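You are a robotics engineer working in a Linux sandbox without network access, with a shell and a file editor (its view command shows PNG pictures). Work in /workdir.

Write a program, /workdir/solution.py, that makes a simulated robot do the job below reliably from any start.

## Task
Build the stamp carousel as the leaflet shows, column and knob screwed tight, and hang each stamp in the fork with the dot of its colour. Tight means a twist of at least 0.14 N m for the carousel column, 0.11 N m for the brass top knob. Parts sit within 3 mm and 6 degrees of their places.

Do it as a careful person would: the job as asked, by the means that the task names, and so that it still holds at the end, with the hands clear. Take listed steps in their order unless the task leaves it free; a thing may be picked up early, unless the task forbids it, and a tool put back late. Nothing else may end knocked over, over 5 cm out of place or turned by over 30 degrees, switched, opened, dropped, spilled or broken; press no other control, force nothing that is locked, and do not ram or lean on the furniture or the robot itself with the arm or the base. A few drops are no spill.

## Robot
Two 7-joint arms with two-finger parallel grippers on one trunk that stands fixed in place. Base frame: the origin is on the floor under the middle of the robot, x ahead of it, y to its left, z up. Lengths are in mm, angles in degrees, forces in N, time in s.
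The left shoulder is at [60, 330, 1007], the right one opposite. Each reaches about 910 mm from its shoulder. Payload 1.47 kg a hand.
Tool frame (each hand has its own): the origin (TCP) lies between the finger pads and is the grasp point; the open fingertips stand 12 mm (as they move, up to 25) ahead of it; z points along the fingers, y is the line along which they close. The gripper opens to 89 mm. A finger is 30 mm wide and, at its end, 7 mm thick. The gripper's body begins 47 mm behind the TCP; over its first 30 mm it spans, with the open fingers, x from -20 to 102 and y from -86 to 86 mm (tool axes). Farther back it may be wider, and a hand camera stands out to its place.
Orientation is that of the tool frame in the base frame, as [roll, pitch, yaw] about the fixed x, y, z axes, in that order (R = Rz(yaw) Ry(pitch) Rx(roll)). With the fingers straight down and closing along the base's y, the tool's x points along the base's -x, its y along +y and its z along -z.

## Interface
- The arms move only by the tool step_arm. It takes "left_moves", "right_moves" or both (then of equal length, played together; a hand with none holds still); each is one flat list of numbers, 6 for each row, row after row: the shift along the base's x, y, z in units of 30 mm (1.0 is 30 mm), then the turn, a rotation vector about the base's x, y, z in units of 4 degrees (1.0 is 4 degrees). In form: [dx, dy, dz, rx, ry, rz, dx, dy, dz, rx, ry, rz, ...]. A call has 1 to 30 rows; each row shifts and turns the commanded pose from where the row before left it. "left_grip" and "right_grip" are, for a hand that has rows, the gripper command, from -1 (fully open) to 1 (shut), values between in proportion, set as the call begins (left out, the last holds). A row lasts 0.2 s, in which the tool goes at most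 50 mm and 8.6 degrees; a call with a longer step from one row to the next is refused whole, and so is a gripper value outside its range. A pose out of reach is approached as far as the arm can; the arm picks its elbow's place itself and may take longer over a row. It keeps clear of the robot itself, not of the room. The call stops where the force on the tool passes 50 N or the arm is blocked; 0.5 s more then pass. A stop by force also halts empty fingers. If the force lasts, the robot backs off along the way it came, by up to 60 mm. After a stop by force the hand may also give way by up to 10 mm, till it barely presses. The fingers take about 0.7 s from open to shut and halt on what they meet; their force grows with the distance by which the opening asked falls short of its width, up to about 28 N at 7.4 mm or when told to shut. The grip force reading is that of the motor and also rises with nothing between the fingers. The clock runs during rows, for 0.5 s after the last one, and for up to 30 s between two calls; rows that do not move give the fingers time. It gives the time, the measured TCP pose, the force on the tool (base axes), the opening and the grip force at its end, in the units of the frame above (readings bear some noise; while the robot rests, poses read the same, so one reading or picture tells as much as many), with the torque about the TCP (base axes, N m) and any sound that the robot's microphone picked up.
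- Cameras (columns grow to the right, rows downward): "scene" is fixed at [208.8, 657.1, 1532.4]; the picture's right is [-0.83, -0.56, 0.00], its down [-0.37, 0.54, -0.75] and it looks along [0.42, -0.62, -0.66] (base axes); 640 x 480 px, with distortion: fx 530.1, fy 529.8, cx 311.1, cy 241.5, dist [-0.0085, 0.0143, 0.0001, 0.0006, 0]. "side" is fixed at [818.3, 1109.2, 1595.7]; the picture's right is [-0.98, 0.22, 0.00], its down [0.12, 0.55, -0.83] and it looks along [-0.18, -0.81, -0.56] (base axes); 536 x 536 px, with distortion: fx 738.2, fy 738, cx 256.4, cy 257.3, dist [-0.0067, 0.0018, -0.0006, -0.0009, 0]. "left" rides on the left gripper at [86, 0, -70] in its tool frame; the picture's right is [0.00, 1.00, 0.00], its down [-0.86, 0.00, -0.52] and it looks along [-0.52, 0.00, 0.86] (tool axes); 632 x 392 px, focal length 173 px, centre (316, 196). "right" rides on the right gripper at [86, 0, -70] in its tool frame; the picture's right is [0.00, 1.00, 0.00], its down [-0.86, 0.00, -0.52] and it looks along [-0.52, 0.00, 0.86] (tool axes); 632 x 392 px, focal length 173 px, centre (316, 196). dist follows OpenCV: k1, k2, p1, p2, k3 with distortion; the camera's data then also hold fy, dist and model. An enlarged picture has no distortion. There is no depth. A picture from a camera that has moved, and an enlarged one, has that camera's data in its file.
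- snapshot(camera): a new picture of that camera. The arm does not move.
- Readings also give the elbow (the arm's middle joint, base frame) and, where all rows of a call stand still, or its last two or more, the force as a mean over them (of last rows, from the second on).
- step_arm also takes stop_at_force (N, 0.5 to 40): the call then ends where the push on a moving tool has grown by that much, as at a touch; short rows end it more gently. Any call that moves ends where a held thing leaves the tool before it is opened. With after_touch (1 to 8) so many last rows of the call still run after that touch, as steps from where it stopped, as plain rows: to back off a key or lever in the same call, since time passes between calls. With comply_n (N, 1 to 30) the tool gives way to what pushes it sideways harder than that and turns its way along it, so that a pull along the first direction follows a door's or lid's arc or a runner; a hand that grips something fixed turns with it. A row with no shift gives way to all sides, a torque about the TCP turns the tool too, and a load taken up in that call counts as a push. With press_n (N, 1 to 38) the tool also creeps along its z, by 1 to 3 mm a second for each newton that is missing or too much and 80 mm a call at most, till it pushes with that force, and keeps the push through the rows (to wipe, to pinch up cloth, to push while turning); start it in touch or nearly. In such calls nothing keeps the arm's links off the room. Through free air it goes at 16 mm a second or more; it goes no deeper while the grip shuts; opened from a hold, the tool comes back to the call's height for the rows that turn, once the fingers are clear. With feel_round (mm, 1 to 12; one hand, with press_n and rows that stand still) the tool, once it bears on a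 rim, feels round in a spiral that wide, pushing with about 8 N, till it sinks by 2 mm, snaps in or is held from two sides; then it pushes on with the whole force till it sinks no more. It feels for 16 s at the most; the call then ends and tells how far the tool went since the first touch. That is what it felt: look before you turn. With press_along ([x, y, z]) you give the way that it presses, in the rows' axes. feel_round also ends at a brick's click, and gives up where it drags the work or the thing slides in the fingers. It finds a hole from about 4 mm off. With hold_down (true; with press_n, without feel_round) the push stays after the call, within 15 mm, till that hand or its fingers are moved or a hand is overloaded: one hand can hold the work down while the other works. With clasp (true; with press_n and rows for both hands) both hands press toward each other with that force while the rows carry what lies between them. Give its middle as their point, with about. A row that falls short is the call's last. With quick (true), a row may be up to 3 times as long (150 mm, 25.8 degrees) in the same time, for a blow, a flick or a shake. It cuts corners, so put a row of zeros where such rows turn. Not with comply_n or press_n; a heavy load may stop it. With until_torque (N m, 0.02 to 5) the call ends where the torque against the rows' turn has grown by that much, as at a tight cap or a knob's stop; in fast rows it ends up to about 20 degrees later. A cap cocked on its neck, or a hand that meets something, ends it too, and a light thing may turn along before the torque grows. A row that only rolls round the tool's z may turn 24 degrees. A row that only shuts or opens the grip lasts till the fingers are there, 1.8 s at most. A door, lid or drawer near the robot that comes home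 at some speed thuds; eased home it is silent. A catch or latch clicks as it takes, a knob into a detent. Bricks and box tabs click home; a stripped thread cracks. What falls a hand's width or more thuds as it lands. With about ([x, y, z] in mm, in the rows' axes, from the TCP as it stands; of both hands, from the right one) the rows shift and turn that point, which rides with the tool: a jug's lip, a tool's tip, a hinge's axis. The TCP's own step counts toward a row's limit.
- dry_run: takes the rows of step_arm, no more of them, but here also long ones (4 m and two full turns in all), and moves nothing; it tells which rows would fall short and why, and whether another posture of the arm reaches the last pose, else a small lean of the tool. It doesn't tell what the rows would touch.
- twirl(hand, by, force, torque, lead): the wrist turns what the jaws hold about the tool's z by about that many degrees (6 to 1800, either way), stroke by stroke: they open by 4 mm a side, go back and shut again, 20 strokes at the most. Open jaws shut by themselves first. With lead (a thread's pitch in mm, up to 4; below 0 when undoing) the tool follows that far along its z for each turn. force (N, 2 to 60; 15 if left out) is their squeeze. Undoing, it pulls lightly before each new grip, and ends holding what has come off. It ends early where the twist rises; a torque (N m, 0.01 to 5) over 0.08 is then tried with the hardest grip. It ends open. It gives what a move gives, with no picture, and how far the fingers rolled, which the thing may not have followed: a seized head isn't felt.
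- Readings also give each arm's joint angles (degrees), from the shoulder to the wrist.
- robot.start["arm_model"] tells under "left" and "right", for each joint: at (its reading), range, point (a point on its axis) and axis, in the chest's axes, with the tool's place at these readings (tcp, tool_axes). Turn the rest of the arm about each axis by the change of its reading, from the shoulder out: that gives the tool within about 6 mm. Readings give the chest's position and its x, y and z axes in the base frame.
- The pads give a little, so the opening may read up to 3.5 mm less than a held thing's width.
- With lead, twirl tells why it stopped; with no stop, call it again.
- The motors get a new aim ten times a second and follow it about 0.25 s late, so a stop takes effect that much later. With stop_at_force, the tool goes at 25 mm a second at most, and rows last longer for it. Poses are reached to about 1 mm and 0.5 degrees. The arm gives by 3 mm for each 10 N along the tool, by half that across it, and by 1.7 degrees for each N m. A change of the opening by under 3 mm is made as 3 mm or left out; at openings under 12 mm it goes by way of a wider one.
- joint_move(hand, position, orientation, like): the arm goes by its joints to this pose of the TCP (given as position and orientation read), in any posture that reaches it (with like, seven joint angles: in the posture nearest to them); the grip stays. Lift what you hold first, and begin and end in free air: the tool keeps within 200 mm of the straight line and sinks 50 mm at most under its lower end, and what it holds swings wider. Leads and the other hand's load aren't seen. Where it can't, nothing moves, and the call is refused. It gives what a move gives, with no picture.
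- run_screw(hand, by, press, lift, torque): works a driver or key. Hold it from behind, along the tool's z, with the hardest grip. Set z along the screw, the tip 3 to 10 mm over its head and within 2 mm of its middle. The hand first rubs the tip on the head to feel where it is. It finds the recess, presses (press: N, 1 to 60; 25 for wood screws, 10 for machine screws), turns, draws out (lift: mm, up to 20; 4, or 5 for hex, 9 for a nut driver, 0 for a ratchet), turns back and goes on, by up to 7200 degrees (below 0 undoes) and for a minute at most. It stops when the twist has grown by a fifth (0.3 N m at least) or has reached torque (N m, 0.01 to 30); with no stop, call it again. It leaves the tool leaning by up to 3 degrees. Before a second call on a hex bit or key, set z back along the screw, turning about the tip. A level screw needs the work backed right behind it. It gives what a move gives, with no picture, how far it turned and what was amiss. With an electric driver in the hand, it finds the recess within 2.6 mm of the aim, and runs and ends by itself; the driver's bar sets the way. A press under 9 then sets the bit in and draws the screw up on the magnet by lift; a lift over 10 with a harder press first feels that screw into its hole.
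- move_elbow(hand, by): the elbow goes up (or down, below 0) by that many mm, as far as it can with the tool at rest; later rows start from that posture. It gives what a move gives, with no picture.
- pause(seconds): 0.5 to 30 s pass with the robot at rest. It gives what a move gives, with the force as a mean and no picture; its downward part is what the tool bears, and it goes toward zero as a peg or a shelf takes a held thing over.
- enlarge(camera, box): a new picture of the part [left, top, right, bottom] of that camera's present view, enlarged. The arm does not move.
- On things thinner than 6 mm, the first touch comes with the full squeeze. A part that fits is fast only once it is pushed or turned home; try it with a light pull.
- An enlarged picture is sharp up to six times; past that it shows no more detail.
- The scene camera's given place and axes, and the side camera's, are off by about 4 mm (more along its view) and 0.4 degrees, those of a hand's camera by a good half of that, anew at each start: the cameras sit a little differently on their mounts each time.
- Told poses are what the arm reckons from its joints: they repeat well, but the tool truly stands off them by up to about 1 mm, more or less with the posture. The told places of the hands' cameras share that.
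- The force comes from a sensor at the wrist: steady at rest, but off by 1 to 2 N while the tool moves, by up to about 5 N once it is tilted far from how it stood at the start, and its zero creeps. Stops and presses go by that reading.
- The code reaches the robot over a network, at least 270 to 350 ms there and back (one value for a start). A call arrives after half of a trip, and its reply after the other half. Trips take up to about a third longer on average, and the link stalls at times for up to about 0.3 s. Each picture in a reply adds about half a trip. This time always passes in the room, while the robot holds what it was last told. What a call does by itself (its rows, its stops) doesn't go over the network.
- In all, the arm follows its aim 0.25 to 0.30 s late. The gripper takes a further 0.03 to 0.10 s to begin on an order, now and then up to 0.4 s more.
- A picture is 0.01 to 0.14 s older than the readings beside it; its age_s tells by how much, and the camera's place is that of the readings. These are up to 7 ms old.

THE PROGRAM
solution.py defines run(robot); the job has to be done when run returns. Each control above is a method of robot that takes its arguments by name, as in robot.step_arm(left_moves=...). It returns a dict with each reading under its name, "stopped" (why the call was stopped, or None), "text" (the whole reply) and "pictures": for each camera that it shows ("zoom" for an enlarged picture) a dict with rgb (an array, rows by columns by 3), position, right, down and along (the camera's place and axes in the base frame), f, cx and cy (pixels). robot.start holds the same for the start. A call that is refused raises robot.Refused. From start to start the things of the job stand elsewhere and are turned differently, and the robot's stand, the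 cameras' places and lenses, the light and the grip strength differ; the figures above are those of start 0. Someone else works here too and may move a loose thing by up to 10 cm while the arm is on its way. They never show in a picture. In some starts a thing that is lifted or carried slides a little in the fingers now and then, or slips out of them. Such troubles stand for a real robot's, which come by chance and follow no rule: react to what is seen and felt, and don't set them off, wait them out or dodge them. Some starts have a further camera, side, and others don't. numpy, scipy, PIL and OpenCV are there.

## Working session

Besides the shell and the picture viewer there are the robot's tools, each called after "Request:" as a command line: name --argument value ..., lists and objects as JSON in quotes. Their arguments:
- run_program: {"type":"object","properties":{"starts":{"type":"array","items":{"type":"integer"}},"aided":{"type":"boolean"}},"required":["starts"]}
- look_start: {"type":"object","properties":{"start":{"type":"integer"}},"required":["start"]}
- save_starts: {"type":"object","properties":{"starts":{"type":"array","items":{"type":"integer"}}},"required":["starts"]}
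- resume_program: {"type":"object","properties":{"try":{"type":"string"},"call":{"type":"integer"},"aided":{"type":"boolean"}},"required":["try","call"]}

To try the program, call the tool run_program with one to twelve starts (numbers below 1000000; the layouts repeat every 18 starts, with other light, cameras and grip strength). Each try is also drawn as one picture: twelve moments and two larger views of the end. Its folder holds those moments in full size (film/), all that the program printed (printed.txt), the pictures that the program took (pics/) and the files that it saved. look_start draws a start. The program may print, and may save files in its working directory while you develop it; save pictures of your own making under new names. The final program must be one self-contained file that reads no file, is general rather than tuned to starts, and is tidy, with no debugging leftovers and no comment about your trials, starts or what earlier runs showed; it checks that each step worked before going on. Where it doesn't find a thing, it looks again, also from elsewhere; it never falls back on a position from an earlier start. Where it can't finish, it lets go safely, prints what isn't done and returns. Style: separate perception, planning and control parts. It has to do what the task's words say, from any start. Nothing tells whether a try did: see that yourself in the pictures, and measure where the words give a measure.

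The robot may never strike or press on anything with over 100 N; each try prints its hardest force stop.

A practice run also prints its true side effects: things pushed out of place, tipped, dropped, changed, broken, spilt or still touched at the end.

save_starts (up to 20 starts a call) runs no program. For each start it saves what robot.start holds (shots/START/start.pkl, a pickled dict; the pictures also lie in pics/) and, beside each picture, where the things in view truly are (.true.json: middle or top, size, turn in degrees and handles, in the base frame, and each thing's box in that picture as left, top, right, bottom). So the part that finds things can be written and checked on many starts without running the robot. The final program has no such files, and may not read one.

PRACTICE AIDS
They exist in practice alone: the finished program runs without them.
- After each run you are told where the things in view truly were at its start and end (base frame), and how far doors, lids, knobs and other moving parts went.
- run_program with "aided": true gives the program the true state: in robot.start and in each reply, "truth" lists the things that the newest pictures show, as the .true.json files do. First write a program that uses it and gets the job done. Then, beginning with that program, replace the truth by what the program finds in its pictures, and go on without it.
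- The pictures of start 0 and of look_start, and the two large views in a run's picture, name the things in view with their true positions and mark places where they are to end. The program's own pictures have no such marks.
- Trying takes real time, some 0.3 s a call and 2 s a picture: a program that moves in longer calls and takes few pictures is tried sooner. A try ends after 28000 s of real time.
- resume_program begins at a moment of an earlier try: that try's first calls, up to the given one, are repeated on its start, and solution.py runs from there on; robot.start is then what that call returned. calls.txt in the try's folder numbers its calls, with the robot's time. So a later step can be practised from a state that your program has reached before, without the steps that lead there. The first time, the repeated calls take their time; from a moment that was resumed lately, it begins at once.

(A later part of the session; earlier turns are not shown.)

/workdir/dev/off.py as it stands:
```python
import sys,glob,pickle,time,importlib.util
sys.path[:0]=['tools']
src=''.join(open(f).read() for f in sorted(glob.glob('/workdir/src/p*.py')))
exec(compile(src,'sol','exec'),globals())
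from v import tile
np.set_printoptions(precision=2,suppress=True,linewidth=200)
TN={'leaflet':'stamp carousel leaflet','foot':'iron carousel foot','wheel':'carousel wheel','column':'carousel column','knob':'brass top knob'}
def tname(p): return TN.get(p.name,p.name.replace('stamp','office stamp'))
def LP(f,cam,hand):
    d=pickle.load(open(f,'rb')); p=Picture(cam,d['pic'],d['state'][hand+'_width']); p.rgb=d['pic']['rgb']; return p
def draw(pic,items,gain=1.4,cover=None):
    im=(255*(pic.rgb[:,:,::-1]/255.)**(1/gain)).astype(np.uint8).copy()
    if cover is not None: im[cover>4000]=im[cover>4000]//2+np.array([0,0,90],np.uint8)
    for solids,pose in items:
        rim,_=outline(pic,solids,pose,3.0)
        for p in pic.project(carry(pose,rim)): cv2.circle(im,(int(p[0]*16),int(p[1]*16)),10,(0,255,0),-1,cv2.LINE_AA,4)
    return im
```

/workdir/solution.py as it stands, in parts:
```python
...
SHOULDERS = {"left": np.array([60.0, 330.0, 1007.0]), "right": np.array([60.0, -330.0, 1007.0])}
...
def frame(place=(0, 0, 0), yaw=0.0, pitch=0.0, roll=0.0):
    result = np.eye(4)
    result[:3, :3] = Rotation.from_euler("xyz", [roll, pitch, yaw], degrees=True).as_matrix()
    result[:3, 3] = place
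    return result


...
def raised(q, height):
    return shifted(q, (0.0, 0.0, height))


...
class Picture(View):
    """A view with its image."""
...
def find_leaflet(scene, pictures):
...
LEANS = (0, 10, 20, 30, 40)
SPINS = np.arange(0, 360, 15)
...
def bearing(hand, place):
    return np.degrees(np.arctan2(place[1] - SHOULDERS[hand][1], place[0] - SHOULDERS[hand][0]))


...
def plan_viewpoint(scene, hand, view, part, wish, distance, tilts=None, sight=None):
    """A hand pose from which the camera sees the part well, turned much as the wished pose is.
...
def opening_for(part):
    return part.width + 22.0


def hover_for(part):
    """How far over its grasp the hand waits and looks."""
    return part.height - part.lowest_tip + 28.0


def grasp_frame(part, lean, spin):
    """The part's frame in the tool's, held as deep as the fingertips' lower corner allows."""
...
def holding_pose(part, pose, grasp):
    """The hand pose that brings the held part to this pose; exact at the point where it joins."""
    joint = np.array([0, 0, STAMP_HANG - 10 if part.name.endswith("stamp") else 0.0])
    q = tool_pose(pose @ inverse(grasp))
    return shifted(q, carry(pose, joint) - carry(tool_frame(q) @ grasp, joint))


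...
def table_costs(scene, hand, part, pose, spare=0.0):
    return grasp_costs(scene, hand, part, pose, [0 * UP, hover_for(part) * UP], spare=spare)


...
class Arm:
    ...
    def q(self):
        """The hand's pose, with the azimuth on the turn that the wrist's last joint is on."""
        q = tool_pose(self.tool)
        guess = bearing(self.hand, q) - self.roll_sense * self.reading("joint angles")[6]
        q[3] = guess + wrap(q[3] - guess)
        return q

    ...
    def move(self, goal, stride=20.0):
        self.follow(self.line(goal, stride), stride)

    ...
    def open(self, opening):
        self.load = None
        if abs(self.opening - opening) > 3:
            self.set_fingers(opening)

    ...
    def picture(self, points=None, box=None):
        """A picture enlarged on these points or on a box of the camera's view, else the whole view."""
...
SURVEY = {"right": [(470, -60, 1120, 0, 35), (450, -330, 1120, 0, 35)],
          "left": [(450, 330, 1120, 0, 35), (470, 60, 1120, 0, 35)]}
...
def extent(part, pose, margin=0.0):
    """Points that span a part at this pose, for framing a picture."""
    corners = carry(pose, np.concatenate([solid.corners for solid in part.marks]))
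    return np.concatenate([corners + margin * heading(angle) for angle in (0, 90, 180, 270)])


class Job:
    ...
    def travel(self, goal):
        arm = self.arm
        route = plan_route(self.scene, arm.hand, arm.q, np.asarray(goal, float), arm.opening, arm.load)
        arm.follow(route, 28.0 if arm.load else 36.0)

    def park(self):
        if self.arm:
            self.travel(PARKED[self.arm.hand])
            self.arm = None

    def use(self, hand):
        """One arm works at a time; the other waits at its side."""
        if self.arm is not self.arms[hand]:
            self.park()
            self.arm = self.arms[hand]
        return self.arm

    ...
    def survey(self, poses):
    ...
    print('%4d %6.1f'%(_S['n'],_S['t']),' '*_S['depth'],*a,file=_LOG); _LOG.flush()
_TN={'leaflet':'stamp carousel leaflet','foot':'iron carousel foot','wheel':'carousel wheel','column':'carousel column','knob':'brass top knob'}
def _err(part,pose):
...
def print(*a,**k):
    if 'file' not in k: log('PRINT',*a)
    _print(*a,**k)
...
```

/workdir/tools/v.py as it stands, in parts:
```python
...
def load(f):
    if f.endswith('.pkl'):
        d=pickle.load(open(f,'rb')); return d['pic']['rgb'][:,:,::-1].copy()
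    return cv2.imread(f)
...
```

View /tmp/a.png

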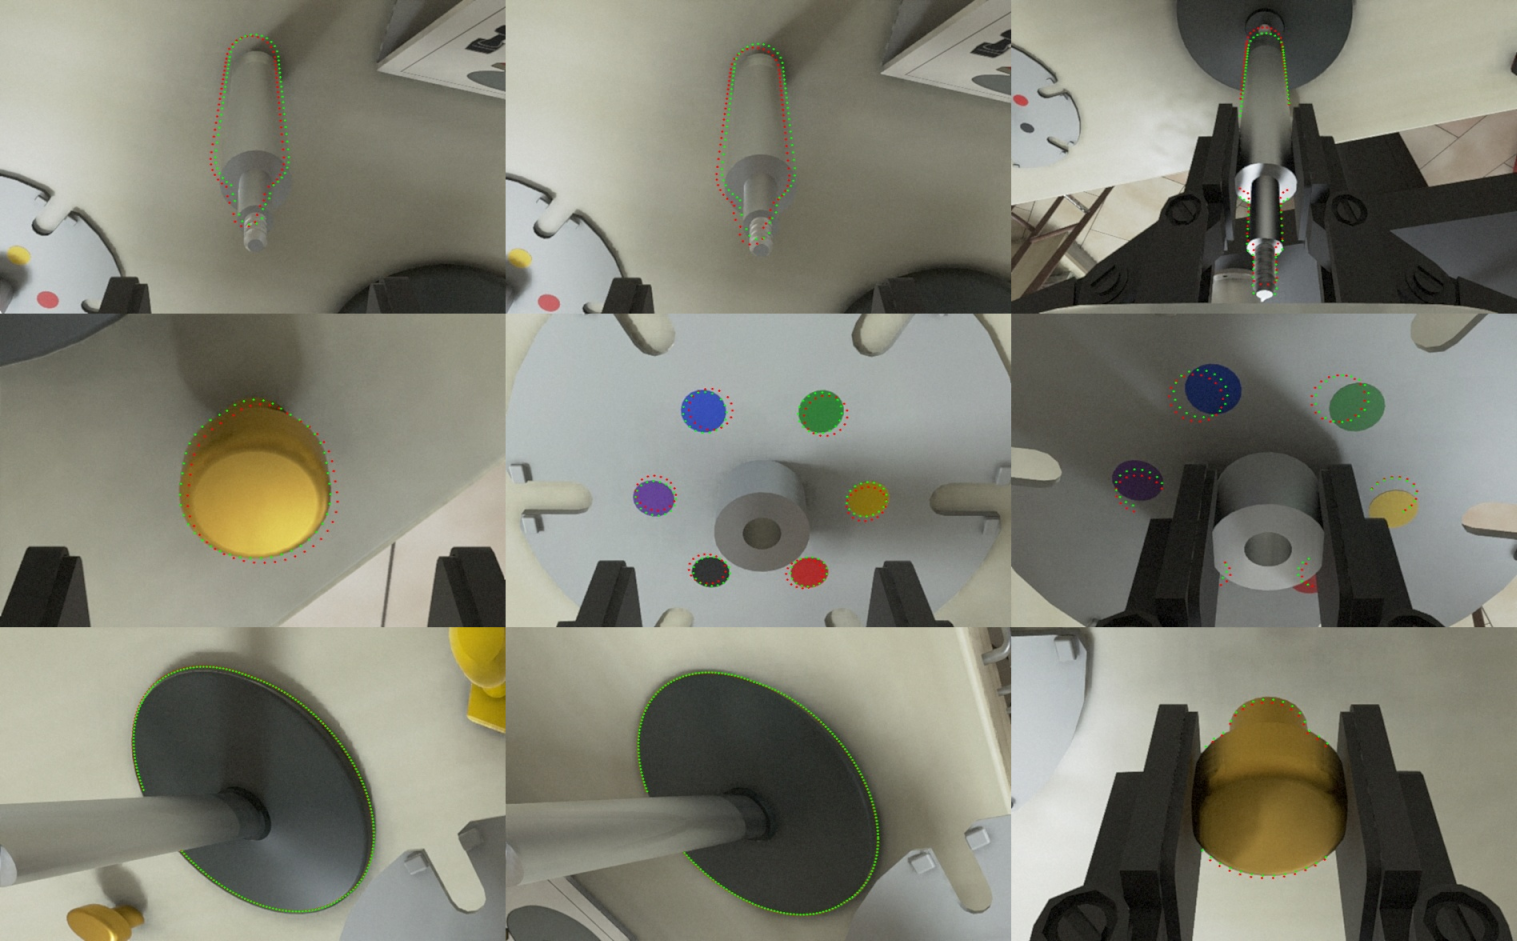

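```bash
cd /workdir && ls runs/010_start20; cat runs/010_start20/solution.py | tail -45; cat dev/c1.py; python3 -c "
import pickle,numpy as np
np.set_printoptions(precision=2,suppress=True)
d=pickle.load(open('dev/cal.pkl','rb'))
for k,v in d.items(): print(k,v if np.ndim(v)<2 else v[:3,3])"
```

```text
T.pkl
calls.txt
f20.pkl
f50.pkl
f89.pkl
film
film.png
pics
printed.txt
solution.py
sv_left330.pkl
sv_left60.pkl
sv_right-330.pkl
sv_right-60.pkl
w0.pkl
w1.pkl
w2.pkl
w3.pkl
w4.pkl
w5.pkl
    def rep1(s,h,tag=''):
        L=s.last; print(tag,L['time'],L[h+'_position'],L[h+'_orientation'],'F',L[h+'_force'],'T',L[h+'_wrist_torque'],'w',L[h+'_width'],L[h+'_finger_force'],'j7',L[h+'_joint angles'][6])
    def zoom(s,cam,P,rad,tag=None):
        c=s.cams[cam] if cam in('scene','side') else s.handcam(cam)
        d=np.array(P)-c['position']; z=d@c['along']; u=c['cx']+c['f']*(d@c['right'])/z; v=c['cy']+c['f']*(d@c['down'])/z; k=c['f']*rad/z
        H,W=s.r.start['pictures'][cam]['rgb'].shape[:2] if cam in s.r.start.get('pictures',{}) else {'left':(392,632),'right':(392,632),'scene':(480,640),'side':(536,536)}[cam]
        box=[int(max(0,u-k)),int(max(0,v-k)),int(min(W,u+k)),int(min(H,v+k))]
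        r=s.call('enlarge',camera=cam,box=box); p=r['pictures']['zoom']
        if tag: s.save(tag,p)
        return p
    def save(s,tag,p):
        pickle.dump(dict(pic=p,state={k:v for k,v in s.last.items() if k not in('pictures','arm_model')}),open(tag+'.pkl','wb'))
    def handcam(s,h):
        p,R=s.pose(h)
        return dict(position=p+R@[86,0,-70],right=R@[0,1,0],down=R@[-.856,0,-.517],along=R@[-.517,0,.856],f=173.3,cx=316,cy=196)
    def extra(s):
        print('   ',{k:v for k,v in s.rep.items() if not (k.startswith(('left_','right_','chest')) or 'allow a turn' in k or k in('text','pictures','truth','time'))})
    def truth(s,n,fresh=True):
        if fresh: s.call('snapshot',camera='side')
        for t in s.last['truth']:
            if n in t['name']: return t
def run(robot):
    b=B(robot); b.cams=robot.start['pictures']
    T={t['name']:t for t in robot.start['truth']}
    def box(h,bx,tag):
        r=b.call('enlarge',camera=h,box=bx); b.save(tag,r['pictures']['zoom'])
        for t in r['truth']: T[t['name']]=t
    def high(h): p=b.pose(h)[0]; b.go(h,[p[0],p[1],1130])
    high('left'); high('right')
    b.mv('left',[420,480,1130],20); 
    for y in(-60,-330):
        b.mv('right',[470,y,1120],0,35); box('right',[110,0,522,256],f'sv_right{y}'); b.rep1('right')
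    b.mv('right',[420,-480,1130],-20)
    for y in(60,330):
        b.mv('left',[470,y,1120],0,35); box('left',[110,0,522,256],f'sv_left{y}'); b.rep1('left')
    W=np.array(T['carousel wheel']['centre']); W[2]=803; h='left'
    if len(sys.argv)<99:
        for k,(az,tl,z,dx) in enumerate([(0,31,1000,-40),(0,31,990,0),(90,0,985,0),(-90,0,985,0),(170,0,985,0),(60,0,985,-60)]):
            b.mv(h,[W[0]+dx,W[1],z],az,tl); b.zoom(h,W,60,f'w{k}')
            if k==1:
                for w in(89,50,20):
                    b.grip(h,w); box(h,[196,185,436,334] if w>60 else [236,190,396,289],f'f{w}')
                b.grip(h,89)
    pickle.dump(T,open('T.pkl','wb'))
import sys
import sys,glob; sys.path[:0]=['dev','tools']
from eng0 import *; from v import tile
from scipy.optimize import least_squares
np.set_printoptions(precision=2,suppress=True,linewidth=200)
def L(f):
    d=pickle.load(open(f,'rb')); v=View(d['pic']); v.st=d['state']; return v
MR=np.array([[0,1,0],[-.8556,0,-.5176],[-.5176,0,.8556]]); 
def corr(v,x):
    """x: shift & turn of camera in camera axes"""
    import copy; w=copy.copy(v); w.o=v.o+x[:3]@v.R; w.R=Rot.from_rotvec(x[3:6],degrees=True).as_matrix().T@v.R; return w
if __name__=='__main__':
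  out={}
  for d in sorted(glob.glob('runs/010_*')):
    T=pickle.load(open(d+'/T.pkl','rb'))['carousel wheel']
    vs=[L(f'{d}/w{k}.pkl') for k in range(6)]
    imgs=[cv2.GaussianBlur(v.rgb.astype(np.float32),(0,0),.8) for v in vs]
    def dots(c,yaw,r=32,rd=6):
        return [lathe([(rd,0)])+[c[0]+r*np.cos(np.radians(yaw+30+60*k)),c[1]+r*np.sin(np.radians(yaw+30+60*k)),c[2]] for k in range(6)]
    def model(x,k): return corr(vs[k],x),dots(x[6:9],x[9],x[10],x[11])
    x0=np.r_[np.zeros(6),T['centre'][:2],803,T['yaw'],32,6]
    x,e,sd=fit(model,x0,vs,imgs,[5]*3+[1]*3+[3,3,3,3,2,1],rngs=(20,14,8,5,3,2,2))
    # per-view residual
    res=[]
    for k in range(6):
        y,e2,_=fit(lambda y,_:(corr(vs[k],x),dots(y[:3],y[3],x[10],x[11])),x[6:10],[vs[k]],[imgs[k]],[3,3,3,3],rngs=(5,3,2))
        res.append(y-x[6:10])
    print(d[-2:],x[:6],x[6:10]-x0[6:10],x[10:],'%.2f'%e,'rms',np.sqrt((np.array(res)**2).mean(0)))
    out[d]=x
  pickle.dump(out,open('dev/cal.pkl','wb'))
  v=vs[2]; p=np.array(v.st['left_position']); R=Rot.from_euler('xyz',v.st['left_orientation'],degrees=True).as_matrix(); print((v.o-p)@R, np.round(v.R@R,4).tolist())
  tile([L(f'runs/010_start{s}/f{w}.pkl').rgb[:,:,::-1] for s in(18,33) for w in (89,50,20)],3,'view/a.png',0.8,1.6)
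runs/010_start18 [  -0.64    1.65    0.31    0.22    0.08    0.28  570.95  345.35  803.46
 -111.55   31.94    6.13]
runs/010_start20 [  1.06  -3.85   5.82  -0.25  -0.07   0.11 645.12  47.37 802.79 -97.32
  32.08   6.19]
runs/010_start21 [  0.28   4.2    1.47   0.16  -0.03  -0.2  521.37 196.77 803.55 -93.53
  31.99   6.15]
runs/010_start22 [  0.22  -0.05   3.26  -0.1   -0.39   0.05 469.84 353.12 803.63  -0.69
  31.95   6.1 ]
runs/010_start23 [ -1.47  -0.34  -1.26  -0.15  -0.12  -0.02 578.   172.28 804.31  89.41
  31.95   6.06]
runs/010_start24 [  0.88  -0.46  -5.03  -0.15   0.04  -0.15 604.22 301.96 802.79 163.55
  32.02   6.12]
runs/010_start27 [ -0.21   0.87   3.24   0.04  -0.29  -0.19 546.92 147.76 803.37 121.43
  31.99   6.05]
runs/010_start28 [ -2.41  -0.8   -2.13  -0.18   0.41  -0.13 561.36 169.74 802.41 -84.44
  32.11   6.17]
runs/010_start31 [  -1.02   -2.58    1.31   -0.04    0.1     0.21  557.17  357.47  802.16
 -156.9    32.09    6.19]
runs/010_start32 [  0.91  -2.06  -2.18   0.01  -0.21  -0.08 576.45 216.9  803.2  -19.98
  32.01   6.1 ]
runs/010_start33 [   1.12   -0.12   -2.13   -0.14   -0.05    0.12  599.13  237.93  803.33
 -101.87   31.94    6.05]
runs/010_start34 [ -0.27   1.4   -0.03   0.01   0.17   0.21 554.14 177.88 803.01  53.17
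  31.99   6.11]
```

```bash
cd /workdir && cut -c1-200 runs/011_start1/log.txt | sed 's/ el [0-9.]* J \[[^]]*\]//; s/step_ //; s/stopped in row/row/' | awk 'NR>320' | cut -c1-150 | sed -n '1,125p'; grep -E "ERR" runs/011_start1/log.txt | tail -20 | cut -c1-190
```

```text
 305  721.1      . l 3  [529.8 283.5 830.8  59.7   0. ] F [-0.2  0.5  0.1] tw -0.040 w 47.5 
 306  722.6      . l 1 {'left_grip': 1.0} [529.9 283.5 830.9  59.7   0. ] F [-0.3  0.4  0.3] tw -0.040 w 27.6 
 307  724.6      . l 6  [531.  283.2 854.9  60.2  -0. ] F [-0.3  0.4 -0.8] tw -0.030 w 27.6 
 307  724.6     < pick True 
 307  724.6    < fetch [565.7 144.1 953.3] -75.0/0.0 
 307  724.6    > measure_base wheel [565.5 144.  984.1 -15.3   0. ] (60,-30)
 308  728.7     . l 16  [ 513.1   93.  1013.5   44.6    0.2] F [ 0.   0.3 -0.9] tw -0.040 w 27.6 
 310  733.5     . l 17  [ 514.6  196.  1013.8  -45.    -0.1] F [-0.3  0.4 -0.7] tw -0.030 w 27.6 
 311  733.5    < measure_base None [564.2 143.1 932.3] -111.1/0.0 ERR [-0.79  0.05  2.82] yaw -0.1 tilt 0
 312  736.7    . l 9  [ 564.3  142.6 1004.6  -15.6    0.2] F [-0.3  0.4 -1. ] tw -0.030 w 27.6 
 313  736.7    load knob d [-0.22  0.15 -0.75] rot [-0.02  0.35 -0.  ] end [-0.09  0.16 -0.75] w 27.6 ERR [-1.72  0.45  0.85] yaw 0.0 tilt 0
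 314  738.7    . l 3  [564.3 142.6 998.9 -15.2  -0.3] F [-0.4  0.3 -0.9] tw -0.030 w 27.6 
 315  740.1    . l 3  [564.8 143.4 999.8 -15.2  -0.3] F [-0.3  0.2 -1. ] tw -0.030 w 27.6 
 316  741.6    . l 3  [563.8 144.  999.5 -15.2  -0.3] F [-0.1  0.2 -1.2] tw -0.040 w 27.6 
 317  743.0    . l 3  [564.6 142.3 996.8 -15.7  -0.8] F [-0.2  0.5 -1. ] tw -0.039 w 27.6 
 318  744.5    . l 3  [564.9 143.3 997.9 -15.2  -0.3] F [-0.1  0.2 -1.1] tw -0.040 w 27.6 
 319  746.0    . l 3  [563.7 142.9 997.6 -15.2  -0.3] F [-0.2  0.5 -0.9] tw -0.030 w 27.6 
 320  748.2    . l 7 {'stop_at_force': 3.0} [564.6 143.  994.1 -15.2  -0.4] F [-0.1  0.5  0.4] tw -0.030 w 27.6 STOP row 7 (left hand): the force
 321  749.3    . l 1  [564.4 143.3 996.9 -15.2  -0.3] F [-0.5  0.4 -1.1] tw -0.040 w 27.6 
 322  750.8    . l 3  [564.1 142.4 997.7 -15.2  -0.3] F [-0.4  0.4 -1. ] tw -0.030 w 27.6 
 323  752.2    . l 3  [563.5 141.7 997.2 -15.7  -0.4] F [-0.4  0.3 -1. ] tw -0.030 w 27.6 
 324  753.7    . l 3  [563.5 141.7 997.  -15.2  -0.4] F [-0.3  0.1 -0.9] tw -0.030 w 27.6 
 325  756.0    . l 6 {'stop_at_force': 3.0} [564.2 142.4 994.  -15.2  -0.4] F [-0.4  0.5  0. ] tw -0.040 w 27.6 STOP row 6 (left hand): the force
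 326  757.0    . l 1  [564.4 142.4 996.8 -15.2  -0.4] F [-0.5  0.3 -0.9] tw -0.040 w 27.6 
 327  758.5    . l 3  [565.1 142.2 997.6 -15.2  -0.4] F [-0.6  0.5 -0.9] tw -0.040 w 27.6 
 328  759.9    . l 3  [565.  142.2 997.6 -15.2  -0.4] F [-0.6  0.4 -0.8] tw -0.040 w 27.6 
 329  761.4    . l 3  [564.  142.4 997.5 -15.7  -0.4] F [-0.3  0.4 -0.8] tw -0.040 w 27.6 
 330  763.6    . l 7 {'stop_at_force': 3.0} [565.1 142.1 994.  -15.2   0. ] F [-0.5  0.6  0.2] tw -0.040 w 27.6 STOP row 7 (left hand): the force
 331  764.7    . l 1  [564.9 142.2 996.9 -15.2   0. ] F [-0.6  0.6 -0.9] tw -0.040 w 27.6 
 332  766.2    . l 3  [565.7 142.8 997.6 -15.2  -0.4] F [-0.2  0.1 -0.9] tw -0.030 w 27.6 
 333  767.6    . l 3  [564.4 143.6 997.1 -15.2  -0.4] F [-0.2  0.3 -0.9] tw -0.040 w 27.6 
 334  769.1    . l 3  [565.8 142.9 997.3 -15.2  -0.4] F [-0.2  0.4 -0.9] tw -0.030 w 27.6 
 335  771.3    . l 6 {'stop_at_force': 3.0} [565.7 142.8 993.9 -15.7  -0.4] F [-0.5  0.4  0.1] tw -0.040 w 27.6 STOP row 6 (left hand): the force
 336  772.4    . l 1  [566.  142.7 996.6 -15.7  -0.4] F [-0.2  0.3 -1. ] tw -0.040 w 27.6 
 337  773.9    . l 3  [564.8 144.7 997.7 -15.2  -0.4] F [-0.4  0.3 -0.9] tw -0.030 w 27.6 
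 338  775.3    . l 3  [565.  143.1 997.2 -15.2  -0.4] F [-0.4  0.3 -1.1] tw -0.030 w 27.6 
 339  776.8    . l 3  [564.6 144.6 998.  -15.2  -0.4] F [-0.4  0.3 -1.2] tw -0.040 w 27.6 
 340  779.1    . l 7 {'stop_at_force': 3.0} [565.  143.6 993.9 -15.2  -0.4] F [-0.1  0.3  0. ] tw -0.030 w 27.6 STOP row 7 (left hand): the force
 341  780.2    . l 1  [564.9 143.6 996.8 -15.2  -0.4] F [-0.3  0.4 -1. ] tw -0.030 w 27.6 
 342  781.7    . l 3  [563.8 144.3 997.4 -15.7   0.1] F [-0.1  0.4 -1.2] tw -0.030 w 27.6 
 343  783.1    . l 3  [564.  144.2 997.1 -15.2  -0.4] F [-0.2  0.3 -0.9] tw -0.040 w 27.6 
 344  784.6    . l 3  [563.7 143.2 998.1 -15.2  -0.4] F [-0.3  0.5 -0.8] tw -0.040 w 27.6 
 345  786.9    . l 7 {'stop_at_force': 3.0} [563.7 144.2 993.6 -15.2  -0.5] F [-0.9  0.4 -0.4] tw -0.030 w 27.6 STOP row 7 (left hand): the force
 346  787.9    . l 1  [563.7 144.1 996.5 -15.2  -0.4] F [-0.4  0.1 -1. ] tw -0.040 w 27.6 
 347  789.4    . l 3  [563.1 143.1 997.8 -15.2  -0.4] F [-0.4  0.4 -1.1] tw -0.030 w 27.6 
 348  790.9    . l 3  [564.2 142.7 997.3 -15.2  -0.4] F [-0.4  0.3 -0.9] tw -0.030 w 27.6 
 349  792.3    . l 3  [562.7 143.2 997.1 -15.7  -0.4] F [-0.6  0.4 -1.2] tw -0.030 w 27.6 
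 350  794.6    . l 6 {'stop_at_force': 3.0} [563.2 143.6 992.6 -15.2  -0.4] F [-0.5  0.6 -1.1] tw -0.031 w 27.6 STOP row 6 (left hand): the force
 351  796.3    . l 8 {'stop_at_force': 3.0} [562.7 144.1 988.9 -15.1  -0.3] F [-2.8  1.6 -1.9] tw -0.050 w 27.6 STOP row 4 (left hand): the force
 351  796.3   < thread_on 4.52 
 352  797.6   . l 1 {'left_grip': 0.1460674157303371} [563.3 142.8 989.9 -15.1  -0.2] F [-0.5  0.4 -0.2] tw -0.039 w 38.4 
 352  797.6  === STEP 6 call 352
 352  797.6  > screw knob
 353  799.0   . l 3  [564.4 143.3 989.9 -15.1  -0.1] F [-0.5  0.3 -0.2] tw -0.030 w 38.4 
 354  800.5   . l 3  [564.4 143.4 988.7 -15.1  -0.1] F [-0.5  0.4 -0.4] tw -0.030 w 38.4 
 355  801.9   . l 3  [563.7 143.  990.  -15.1   0.3] F [-0.2  0.4 -0.3] tw -0.030 w 38.4 
 356  844.0   . l twirl 0 {'by': 720, 'force': 25, 'torque': 0.16999999999999998, 'lead': 1.0} [ 565.5  143.7  986.6 -195.4    0.1] F [-0.4  0.4 -0.2]
 357  895.0   . l twirl 0 {'by': 720, 'force': 25, 'torque': 0.16999999999999998, 'lead': 1.0} [ 565.   143.4  983.8 -195.4    0.5] F [-0.6  0.2 -0.3]
 358  952.9   . l twirl 0 {'by': 720, 'force': 25, 'torque': 0.16999999999999998, 'lead': 1.0} [ 564.9  143.2  982.1 -130.1   -0.3] F [-0.1  0.4 -0.2]
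 358  952.9   > tighten knob 0.17
 359  954.5    . l 1 {'left_grip': 0.1460674157303371} [ 564.9  143.2  982.1 -130.1   -0.3] F [-0.1  0.4 -0.1] tw -0.029 w 38.4 
 360  957.9    . l 13  [564.9 143.7 982.1 -65.4  -0.1] F [-0.3  0.3 -0.3] tw -0.030 w 38.4 
 361  961.4    . l 13  [564.3 142.2 984.6  -0.1   0. ] F [ 0.   0.4 -0.3] tw -0.030 w 38.4 
 362  962.9    . l 3  [563.9 143.5 984.5  -0.6   0. ] F [-0.3  0.3 -0.1] tw -0.030 w 38.4 
 363  964.3    . l 3  [563.9 143.4 985.6  -0.6   0. ] F [-0.5  0.3 -0.2] tw -0.030 w 38.4 
 364  965.8    . l 3  [564.8 143.  984.5  -0.1   0. ] F [-0.3  0.3 -0.2] tw -0.040 w 38.4 
 365  967.0    . l 1 {'left_grip': 1.0} [564.8 143.4 984.6  -0.1   0. ] F [ 0.6  2.7 -0.2] tw -0.020 w 27.6 
 366  968.5    . l 3  [564.4 143.4 984.6  -2.2   0. ] F [-0.2  3.2 -0.1] tw -0.230 w 27.6 
 366  968.5   < tighten 0.19 
 367  970.0   . l 1 {'left_grip': -0.12359550561797761} [564.8 142.1 984.4  -2.7  -0.2] F [-0.4  0.1 -0.2] tw -0.030 w 49.6 
 368  972.0   . l 6  [ 564.7  142.5 1019.    -2.7   -0. ] F [-0.3  0.3 -0.2] tw -0.030 w 49.6 
 368  972.0  === STEP 7 call 368
 368  972.0  > hang red stamp
 368  972.0   > fetch red stamp 
 368  972.0    > pick red stamp T(right lean 10 spin 165 [529. 187. 881.] True)
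 369  976.6     . l 18  [ 399.8  500.7 1130.    25.3   -0.1] F [-0.5  0.4 -0.2] tw -0.030 w 49.6 
 370  978.0     . r 1 {'right_grip': -0.03370786516853941} [ 401.2 -501.2 1130.4  -24.9   -0.4] F [ 0.4  0.  -1. ] tw -0.010 w 46.4 
 371  984.7     . r 29  [ 716.3 -268.   929.5  106.3   10.1] F [ 0.3 -0.7 -0.3] tw -0.014 w 46.4 
 373  984.7     seen red stamp 0.81 [ 716.7 -265.3  800. ] -60.8/0.0 ERR [-0.29  0.66  0.  ] yaw 0.2 tilt 0
 374  987.6     . r 5  [ 717.4 -266.8  908.7  104.2    9.9] F [ 0.5 -0.4 -0.4] tw -0.008 w 46.4 
 375  989.6     . r 6 {'stop_at_force': 4.0} [ 717.  -267.8  884.   104.3   10.2] F [ 0.3 -0.6 -0.7] tw -0.002 w 46.4 
 376  991.1     . r 3  [ 717.8 -266.5  883.2  104.2    9.9] F [ 0.5 -0.6 -0.7] tw 0.001 w 46.4 
 377  992.5     . r 3  [ 717.3 -267.6  884.5  104.3   10.2] F [ 0.4 -0.4 -0.6] tw -0.009 w 46.4 
 378  994.0     . r 3  [ 717.1 -267.5  883.   103.8    9.5] F [ 0.4 -0.6 -0.9] tw -0.012 w 46.4 
 379  995.7     . r 1 {'right_grip': 1.0} [ 716.9 -267.5  883.   103.8    9.5] F [ 0.7 -0.6 -0.6] tw 0.002 w 23.6 
 380  997.7     . r 6  [ 717.  -266.2  908.6  104.2    9.8] F [ 0.5 -0.6 -1.1] tw 0.001 w 23.6 
 380  997.7    < pick True 
 380  997.7   < fetch [528.6 187.1 881.3] -141.1/0.0 
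 380  997.7   > measure_base wheel [526.6 186.2 964.3  23.6   9.5] (0)
 381 1003.4    . r 24  [ 484.3  106.9 1031.6   23.8   10. ] F [ 0.7  0.  -0.8] tw -0.003 w 23.6 
 382 1003.4   < measure_base None [564.5 143.7 931. ] -113.4/0.0 ERR [-0.47  0.7   1.52] yaw -0.4 tilt 0
 383 1003.4   load red stamp d [0.04 0.19 0.23] rot [-0.12 -0.47 -0.06] end [-0.47  0.33  0.14] w 23.6 ERR [-0.33 -0.37 -0.6 ] yaw 0.2 tilt 1
 384 1011.4   . r 30  [ 496.7  214.6 1035.1   21.    10. ] F [ 0.5  0.1 -0.6] tw -0.019 w 23.6 
 385 1013.2   . r 5  [503.1 223.6 973.5  21.    9.9] F [ 0.6 -0.1 -0.5] tw -0.013 w 23.6 
 386 1014.7   . r 3  [502.4 223.9 973.7  21.   10.2] F [ 0.7 -0.4 -0.5] tw -0.017 w 23.6 
 387 1016.1   . r 3  [503.3 223.2 973.   21.5   9.9] F [ 0.7 -0.2 -0.5] tw -0.021 w 23.6 
 388 1017.6   . r 3  [501.7 223.1 972.8  21.    9.8] F [ 0.5 -0.4 -0.7] tw -0.018 w 23.6 
 389 1021.5   . r 15 {'stop_at_force': 3.0} [529.6 188.5 973.3  21.1   9.9] F [ 0.5 -0.3 -0.6] tw -0.021 w 23.6 
 390 1025.1   . r 14 {'stop_at_force': 2.5} [527.7 189.1 961.2  21.1  10.2] F [ 0.7 -0.3  0.5] tw -0.013 w 23.6 
 390 1025.1   > release red stamp
 391 1026.6    . r 1 {'right_grip': -0.03370786516853941} [527.8 188.9 960.6  21.6  10.2] F [ 0.8 -0.3 -0.3] tw -0.018 w 45.6 
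 392 1028.6    . r 6  [527.8 188.5 996.2  21.6  10.2] F [ 0.8 -0.4 -0.4] tw -0.015 w 45.6 
 392 1028.6  === STEP 8 call 392
 392 1028.6  > hang yellow stamp
 392 1028.6   > fetch yellow stamp 
 392 1028.6    > pick yellow stamp T(right lean 0 spin 75 [508. 137. 880.] True)
 393 1032.2     . r 13  [585.  -13.8 927.5  41.9  -0.2] F [ 0.8 -0.1 -0.7] tw -0.010 w 45.6 
 395 1032.2     seen yellow stamp 0.70 [585.7 -13.4 800. ] 148.3/0.0 ERR [-0.28  0.57  0.  ] yaw -179.7 tilt 0
 396 1035.1     . r 5  [585.5 -13.3 907.1  43.7   0.1] F [ 0.7  0.2 -0.7] tw -0.010 w 45.6 
 397 1037.2     . r 6 {'stop_at_force': 4.0} [585.7 -12.9 881.7  43.1  -0.3] F [ 0.4  0.  -0.7] tw -0.010 w 45.6 
 398 1038.6     . r 3  [585.4 -13.8 882.4  43.1   0.1] F [ 0.9  0.  -0.7] tw -0.010 w 45.6 
 399 1040.1     . r 3  [585.4 -13.8 882.4  43.6   0.1] F [ 0.5 -0.4 -0.5] tw -0.010 w 45.6 
 400 1041.6     . r 3  [585.8 -12.6 881.2  43.1   0.1] F [ 0.4 -0.1 -0.6] tw -0.010 w 45.6 
 401 1043.4     . r 1 {'right_grip': 1.0} [585.8 -12.6 881.2  43.1   0.1] F [ 0.6 -0.3 -0.6] tw 0.000 w 23.6 
 402 1045.4     . r 6  [585.6 -13.5 907.3  43.6  -0.2] F [ 0.6 -0.1 -0.8] tw -0.011 w 23.6 
 402 1045.4    < pick True 
 402 1045.4   < fetch [508.3 137.2 880. ] -83.4/0.0 
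 402 1045.4   > measure_base wheel [508.9 137.1 961.2  -8.6   0.1] (0)
 403 1049.5    . r 16  [ 464.1  159.3 1042.7   -8.6    0.2] F [ 0.5  0.  -0.8] tw -0.010 w 23.6 
 404 1049.5   < measure_base None [564.4 143.7 930.8] -113.5/0.0 ERR [-0.59  0.68  1.25] yaw -0.5 tilt 0
 405 1049.5   load yellow stamp d [0.03 0.29 0.23] rot [-0.16  0.1   0.51] end [0.14 0.46 0.23] w 23.6 ERR [ 0.6   0.12 -0.73] yaw 0.1 tilt 1
 406 1052.8   . r 7  [466.4 132.2 971.7  -8.6   0.2] F [ 0.4 -0.3 -0.6] tw -0.010 w 23.6 
 407 1054.3   . r 3  [465.6 133.1 970.9  -8.1   0. ] F [ 0.3 -0.4 -0.7] tw -0.010 w 23.6 
 408 1055.7   . r 3  [465.6 132.2 971.9  -8.1  -0.3] F [ 0.6 -0.1 -1.1] tw -0.019 w 23.6 
 409 1057.2   . r 3  [465.9 132.5 970.9  -8.1   0. ] F [ 0.6 -0.1 -0.8] tw -0.010 w 23.6 
 313  736.7    load knob d [-0.22  0.15 -0.75] rot [-0.02  0.35 -0.  ] end [-0.09  0.16 -0.75] w 27.6 ERR [-1.72  0.45  0.85] yaw 0.0 tilt 0
 373  984.7     seen red stamp 0.81 [ 716.7 -265.3  800. ] -60.8/0.0 ERR [-0.29  0.66  0.  ] yaw 0.2 tilt 0
 382 1003.4   < measure_base None [564.5 143.7 931. ] -113.4/0.0 ERR [-0.47  0.7   1.52] yaw -0.4 tilt 0
 383 1003.4   load red stamp d [0.04 0.19 0.23] rot [-0.12 -0.47 -0.06] end [-0.47  0.33  0.14] w 23.6 ERR [-0.33 -0.37 -0.6 ] yaw 0.2 tilt 1
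 395 1032.2     seen yellow stamp 0.70 [585.7 -13.4 800. ] 148.3/0.0 ERR [-0.28  0.57  0.  ] yaw -179.7 tilt 0
 404 1049.5   < measure_base None [564.4 143.7 930.8] -113.5/0.0 ERR [-0.59  0.68  1.25] yaw -0.5 tilt 0
 405 1049.5   load yellow stamp d [0.03 0.29 0.23] rot [-0.16  0.1   0.51] end [0.14 0.46 0.23] w 23.6 ERR [ 0.6   0.12 -0.73] yaw 0.1 tilt 1
 416 1072.4     seen green stamp 0.59 [ 654.5 -168.6  800. ] 91.9/0.0 ERR [0.49 1.42 0.  ] yaw 0.9 tilt 0
 425 1091.2   < measure_base None [564.3 143.5 930.7] -113.4/0.0 ERR [-0.65  0.52  1.22] yaw -0.4 tilt 0
 426 1091.2   load green stamp d [ 0.03  0.38 -0.49] rot [-0.27  0.22  0.54] end [ 0.28  0.68 -0.49] w 24.0 ERR [ 0.42 -0.57  0.19] yaw -0.0 tilt 1
 434 1111.4     seen blue stamp 0.71 [ 508.9 -264.3  800. ] -53.5/0.0 ERR [-0.08  0.68  0.  ] yaw -0.5 tilt 0
 443 1129.5   < measure_base None [564.6 144.6 930.8] -113.4/0.0 ERR [-0.38  0.61  1.28] yaw -0.4 tilt 0
 444 1129.5   load blue stamp d [0.17 0.25 0.61] rot [-0.23 -0.73 -0.06] end [-0.61  0.51  0.46] w 24.0 ERR [0.19 1.41 0.44] yaw 0.1 tilt 0
 458 1165.0     seen purple stamp 0.53 [565.9 -78.  800. ] -98.3/0.0 ERR [0.91 0.97 0.  ] yaw -1.3 tilt 0
 468 1187.0   < measure_base None [564.1 143.4 932.7] -113.1/0.0 ERR [-0.9  -0.56  3.17] yaw -0.1 tilt 0
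 469 1187.0   load purple stamp d [-0.35  0.13 -0.02] rot [-0.02  0.34 -0.61] end [ 0.02  0.15 -0.02] w 24.0 ERR [-1.17 -1.23 -0.28] yaw -0.4 tilt 0
 479 1212.4     seen black stamp 0.52 [473.7 -61.8 800. ] -99.1/0.0 ERR [-1.26  1.21  0.  ] yaw -0.1 tilt 0
 482 1215.7     seen black stamp 0.57 [473.5 -62.3 800. ] -98.9/0.0 ERR [-1.52  0.73  0.  ] yaw 0.1 tilt 0
 489 1231.9   < measure_base None [564.6 144.9 932.1] -112.7/0.0 ERR [-0.43  0.88  2.61] yaw 0.3 tilt 0
 490 1231.9   load black stamp d [-0.41  0.25 -0.15] rot [-0.09  0.76  0.08] end [ 0.43  0.36 -0.16] w 24.0 ERR [ 0.58  2.11 -0.04] yaw -0.3 tilt 0
```

```bash
cd /workdir && cat dev/t4.py && python3 - <<'E'
import json
d=json.load(open('shots/3/pics/000_scene.true.json')) if __import__('os').path.exists('shots/3/pics/000_scene.true.json') else None
import glob;print(glob.glob('shots/3/*')+glob.glob('shots/3/pics/*'))
print(d)
E
```

```text
exec(open('dev/off.py').read())
import json
LEAF={}
for d in glob.glob('runs/010_*'): LEAF[int(d[-2:])%18]=pickle.load(open(d+'/T.pkl','rb'))
def scene_for(i,rng):
    T={}
    for f in glob.glob(f'shots/{i}/pics/*.true.json'):
        j=json.load(open(f)); 
        for t in (j if isinstance(j,list) else j.get('things',j.get('truth'))): T[t['name']]=t
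    T.update(LEAF.get(i,{})); S=Scene()
    for p in S.parts[1:]: t=T[tname(p)]; p.pose=frame([*t['centre'][:2],800],t['yaw']); p.label=1
    tl=T.get(tname(S.leaflet))
    if tl: S.leaflet.pose=frame(np.array(tl['centre'])-96.5*heading(tl['yaw']+90)-[0,0,129],tl['yaw']+90,30)
    else: S.leaflet.pose=frame([max([p.place[0]+p.radius+15 for p in S.parts[1:] if abs(p.place[1]-S.foot.place[1])<210]),S.foot.place[1],804],0,30)
    S.forks=dict(zip(COLOURS,rng.permutation(6)*60.)); pl=[p.place for p in S.parts[1:]]; S.table_span=(np.min(pl,0),np.max(pl,0)); S.is_surveyed=True
    return S
if __name__=='__main__':
  for i in map(int,sys.argv[1:]):
    rng=np.random.default_rng(i); S=scene_for(i,rng); t0=time.time(); out='%d:'%i; Q={h:np.array(PARKED[h],float) for h in PARKED}; cur=[None]; worst=[99]
    def go(h,q,o,load=None):
        if cur[0] not in(None,h): c=cur[0]; cur[0]=None; go(c,np.array(PARKED[c],float),45)
        cur[0]=h; r=plan_route(S,h,Q[h],q,o,load); Q[h]=r[-1]; worst[0]=min(worst[0],clearance(S,h,r,o,load).min())
    def do(p,tc,aside=False):
        global out
        out+=' '+p.name[:3]
        for _ in range(4):
            bias=np.zeros((2,5,24))+np.array([h!=cur[0] for h in SHOULDERS])[:,None,None]
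            pl=plan_transfer(S,p,tc,bias,aside); g=grasp_frame(p,pl.lean,pl.spin); h=pl.hand; out+='%s%s%d'%('' if pl.is_final else '*',h[0].upper(),pl.lean)
            q=holding_pose(p,p.pose,g); go(h,raised(q,hover_for(p)),opening_for(p)); Q[h]=raised(unwound(h,q),25); p.pose=None; q=holding_pose(p,pl.target,g)
            if pl.is_final:
                b=S.wheel if S.wheel.mounted else S.foot
                go(h,plan_viewpoint(S,h,View(Camera(),np.eye(4),p.width,(p,g)),b,q,150 if b is S.wheel else 190),p.width,(p,g))
            go(h,shifted(q,entry_shift(S,pl.target)) if pl.is_final and p in S.stamps else raised(q,41 if p is S.wheel else 22),p.width,(p,g))
            p.pose=pl.target; p.mounted=pl.is_final; Q[h]=within_reach(h,[raised(unwound(h,q),hover_for(p)-10)])[0]
            if pl.is_final or aside: return
    try:
        z=np.zeros(24); do(S.column,z); plan_screwing(S,S.column,cur[0])
        for p in [S.knob,*S.stamps]:
            if np.linalg.norm(p.place-S.foot.place)<132: do(p,None,True)
        do(S.wheel,wheel_turn_costs(S)); do(S.knob,z); plan_screwing(S,S.knob,cur[0])
        for p in S.stamps: do(p,np.where(SPINS==0,0,np.inf))
    except Trouble as t: out+=' TROUBLE '+str(t)
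    print(out,'gap %.0f %.0fs'%(worst[0],time.time()-t0),flush=True)
['shots/3/start.pkl', 'shots/3/pics', 'shots/3/pics/000_scene.png', 'shots/3/pics/000_left.json', 'shots/3/pics/000_left.png', 'shots/3/pics/000_side.true.json', 'shots/3/pics/000_scene.json', 'shots/3/pics/000_scene.true.json', 'shots/3/pics/000_right.true.json', 'shots/3/pics/000_right.png', 'shots/3/pics/000_left.true.json', 'shots/3/pics/000_side.json', 'shots/3/pics/000_right.json', 'shots/3/pics/000_side.png']
{'time_s': 0.0, 'things': [{'name': 'iron carousel foot', 'centre': [635.0, 9.0, 819.0], 'size': [128.0, 128.0, 38.0], 'yaw': -103.0, 'tilt': 0, 'foot_top_z': [800.0, 838.0], 'box': [234, 287, 293, 337]}, {'name': 'carousel wheel', 'centre': [521.0, 196.0, 811.0], 'size': [150.0, 149.0, 21.0], 'yaw': -94.0, 'tilt': 0, 'foot_top_z': [800.0, 821.0], 'box': [315, 326, 390, 395]}, {'name': 'red office stamp', 'centre': [501.0, -100.0, 837.0], 'size': [40.0, 24.0, 74.0], 'yaw': 30.0, 'tilt': 0, 'foot_top_z': [800.0, 874.0], 'box': [289, 236, 304, 265]}, {'name': 'yellow office stamp', 'centre': [552.0, -230.0, 837.0], 'size': [40.0, 24.0, 74.0], 'yaw': -14.0, 'tilt': 0, 'foot_top_z': [800.0, 874.0], 'box': [249, 210, 266, 237]}, {'name': 'green office stamp', 'centre': [647.0, -271.0, 837.0], 'size': [40.0, 24.0, 74.0], 'yaw': -20.0, 'tilt': 0, 'foot_top_z': [800.0, 874.0], 'box': [209, 212, 225, 238]}, {'name': 'blue office stamp', 'centre': [740.0, -239.0, 837.0], 'size': [40.0, 24.0, 74.0], 'yaw': 115.0, 'tilt': 0, 'foot_top_z': [800.0, 874.0], 'box': [176, 232, 195, 260]}, {'name': 'purple office stamp', 'centre': [469.0, 45.0, 837.0], 'size': [40.0, 24.0, 74.0], 'yaw': 125.0, 'tilt': 0, 'foot_top_z': [800.0, 874.0], 'box': [327, 274, 347, 303]}, {'name': 'black office stamp', 'centre': [639.0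, -119.0, 837.0], 'size': [40.0, 24.0, 74.0], 'yaw': -118.0, 'tilt': 0, 'foot_top_z': [800.0, 874.0], 'box': [233, 251, 247, 279]}, {'name': 'carousel column', 'centre': [675.0, 300.0, 869.0], 'size': [22.0, 22.0, 139.0], 'yaw': 31.0, 'tilt': 0, 'foot_top_z': [800.0, 939.0], 'box': [300, 410, 314, 450]}, {'name': 'brass top knob', 'centre': [579.0, 311.0, 813.0], 'size': [28.0, 28.0, 27.0], 'yaw': -70.0, 'tilt': 0, 'foot_top_z': [800.0, 827.0], 'box': [350, 411, 366, 429]}]}
```

```bash
cd /workdir && cat > dev/d1.py <<'E'

# ---- data collection ----
import pickle, traceback
_TN={'leaflet':'stamp carousel leaflet','foot':'iron carousel foot','wheel':'carousel wheel','column':'carousel column','knob':'brass top knob'}
_T={}; _D=[]; _tag=['']
_call=Arm.call
def _c(s,control,**k):
    r=_call(s,control,**k)
    for t in r.get('truth') or []: _T[t['name']]=t
    return r
Arm.call=_c
_pi=Picture.__init__
def _pinit(s,camera,data,opening,load=None):
    _pi(s,camera,data,opening,load); d=dict(data); d['rgb']=cv2.imencode('.png',data['rgb'])[1]
    _D.append(dict(tag=_tag[0],hand=_J.arm.hand,data=d,opening=opening,truth=dict(_T)))
Picture.__init__=_pinit
def run(robot):
    global _J
    _J=job=Job(robot); S=job.scene
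    for t in robot.start['truth']: _T[t['name']]=t
    try:
        for hand in SHOULDERS:
            job.use(hand); job.arm.move(np.r_[job.arm.q[:2],1130,job.arm.q[3:]])
        _tag[0]='survey'; pics=job.survey(SURVEY); S.leaflet.pose=find_leaflet(S,pics)
        for p in S.parts[1:]:
            t=_T[_TN.get(p.name,p.name.replace('stamp','office stamp'))]; p.pose=frame([*t['centre'][:2],800],t['yaw']+(30 if p is S.wheel else 0))
        S.is_surveyed=True
        for hand in('left','right'):
            arm=job.use(hand)
            for part,tag in((S.foot,'foot'),(S.wheel,'wheel')):
                toward=bearing(hand,part.place)
                if part is S.wheel and np.linalg.norm(part.place-SHOULDERS[hand])>800: continue
                views=((0,30,270,(-14,20)),(0,30,370,(-26,-20)),(-110,0,270,None),(0,0,270,(0,0)),(110,0,270,None),(60,0,200,(0,0)),(-60,0,190,None))
                for turn,tilt,distance,sight in views[:7 if part is S.foot else 5]:
                    try:
                        _tag[0]=tag; job.travel(plan_viewpoint(S,hand,arm.view,part,(0,0,0,toward+turn,tilt),distance-(0 if part is S.foot else 50),sight=sight)); arm.picture(extent(part,part.pose,14))
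                    except Trouble as t: print(t)
            for part in(S.column,S.column,S.knob,S.stamps[5],S.stamps[1]):
                c=table_costs(S,hand,part,part.pose)+job.chance.uniform(0,2,(5,24))
                if np.isfinite(c.min()):
                    i,j=np.unravel_index(c.argmin(),c.shape); arm.open(opening_for(part)); _tag[0]='hover '+part.name
                    try:
                        job.travel(raised(holding_pose(part,part.pose,grasp_frame(part,LEANS[i],SPINS[j])),hover_for(part))); arm.picture(extent(part,part.pose,14))
                    except Trouble as t: print(t)
            job.park()
    except Exception: print(traceback.format_exc()[-500:])
    pickle.dump(dict(D=_D,leaflet=S.leaflet.pose),open('D.pkl','wb'))
E
cat src/p*.py dev/d1.py > solution.py
```

```text
(no output)
```

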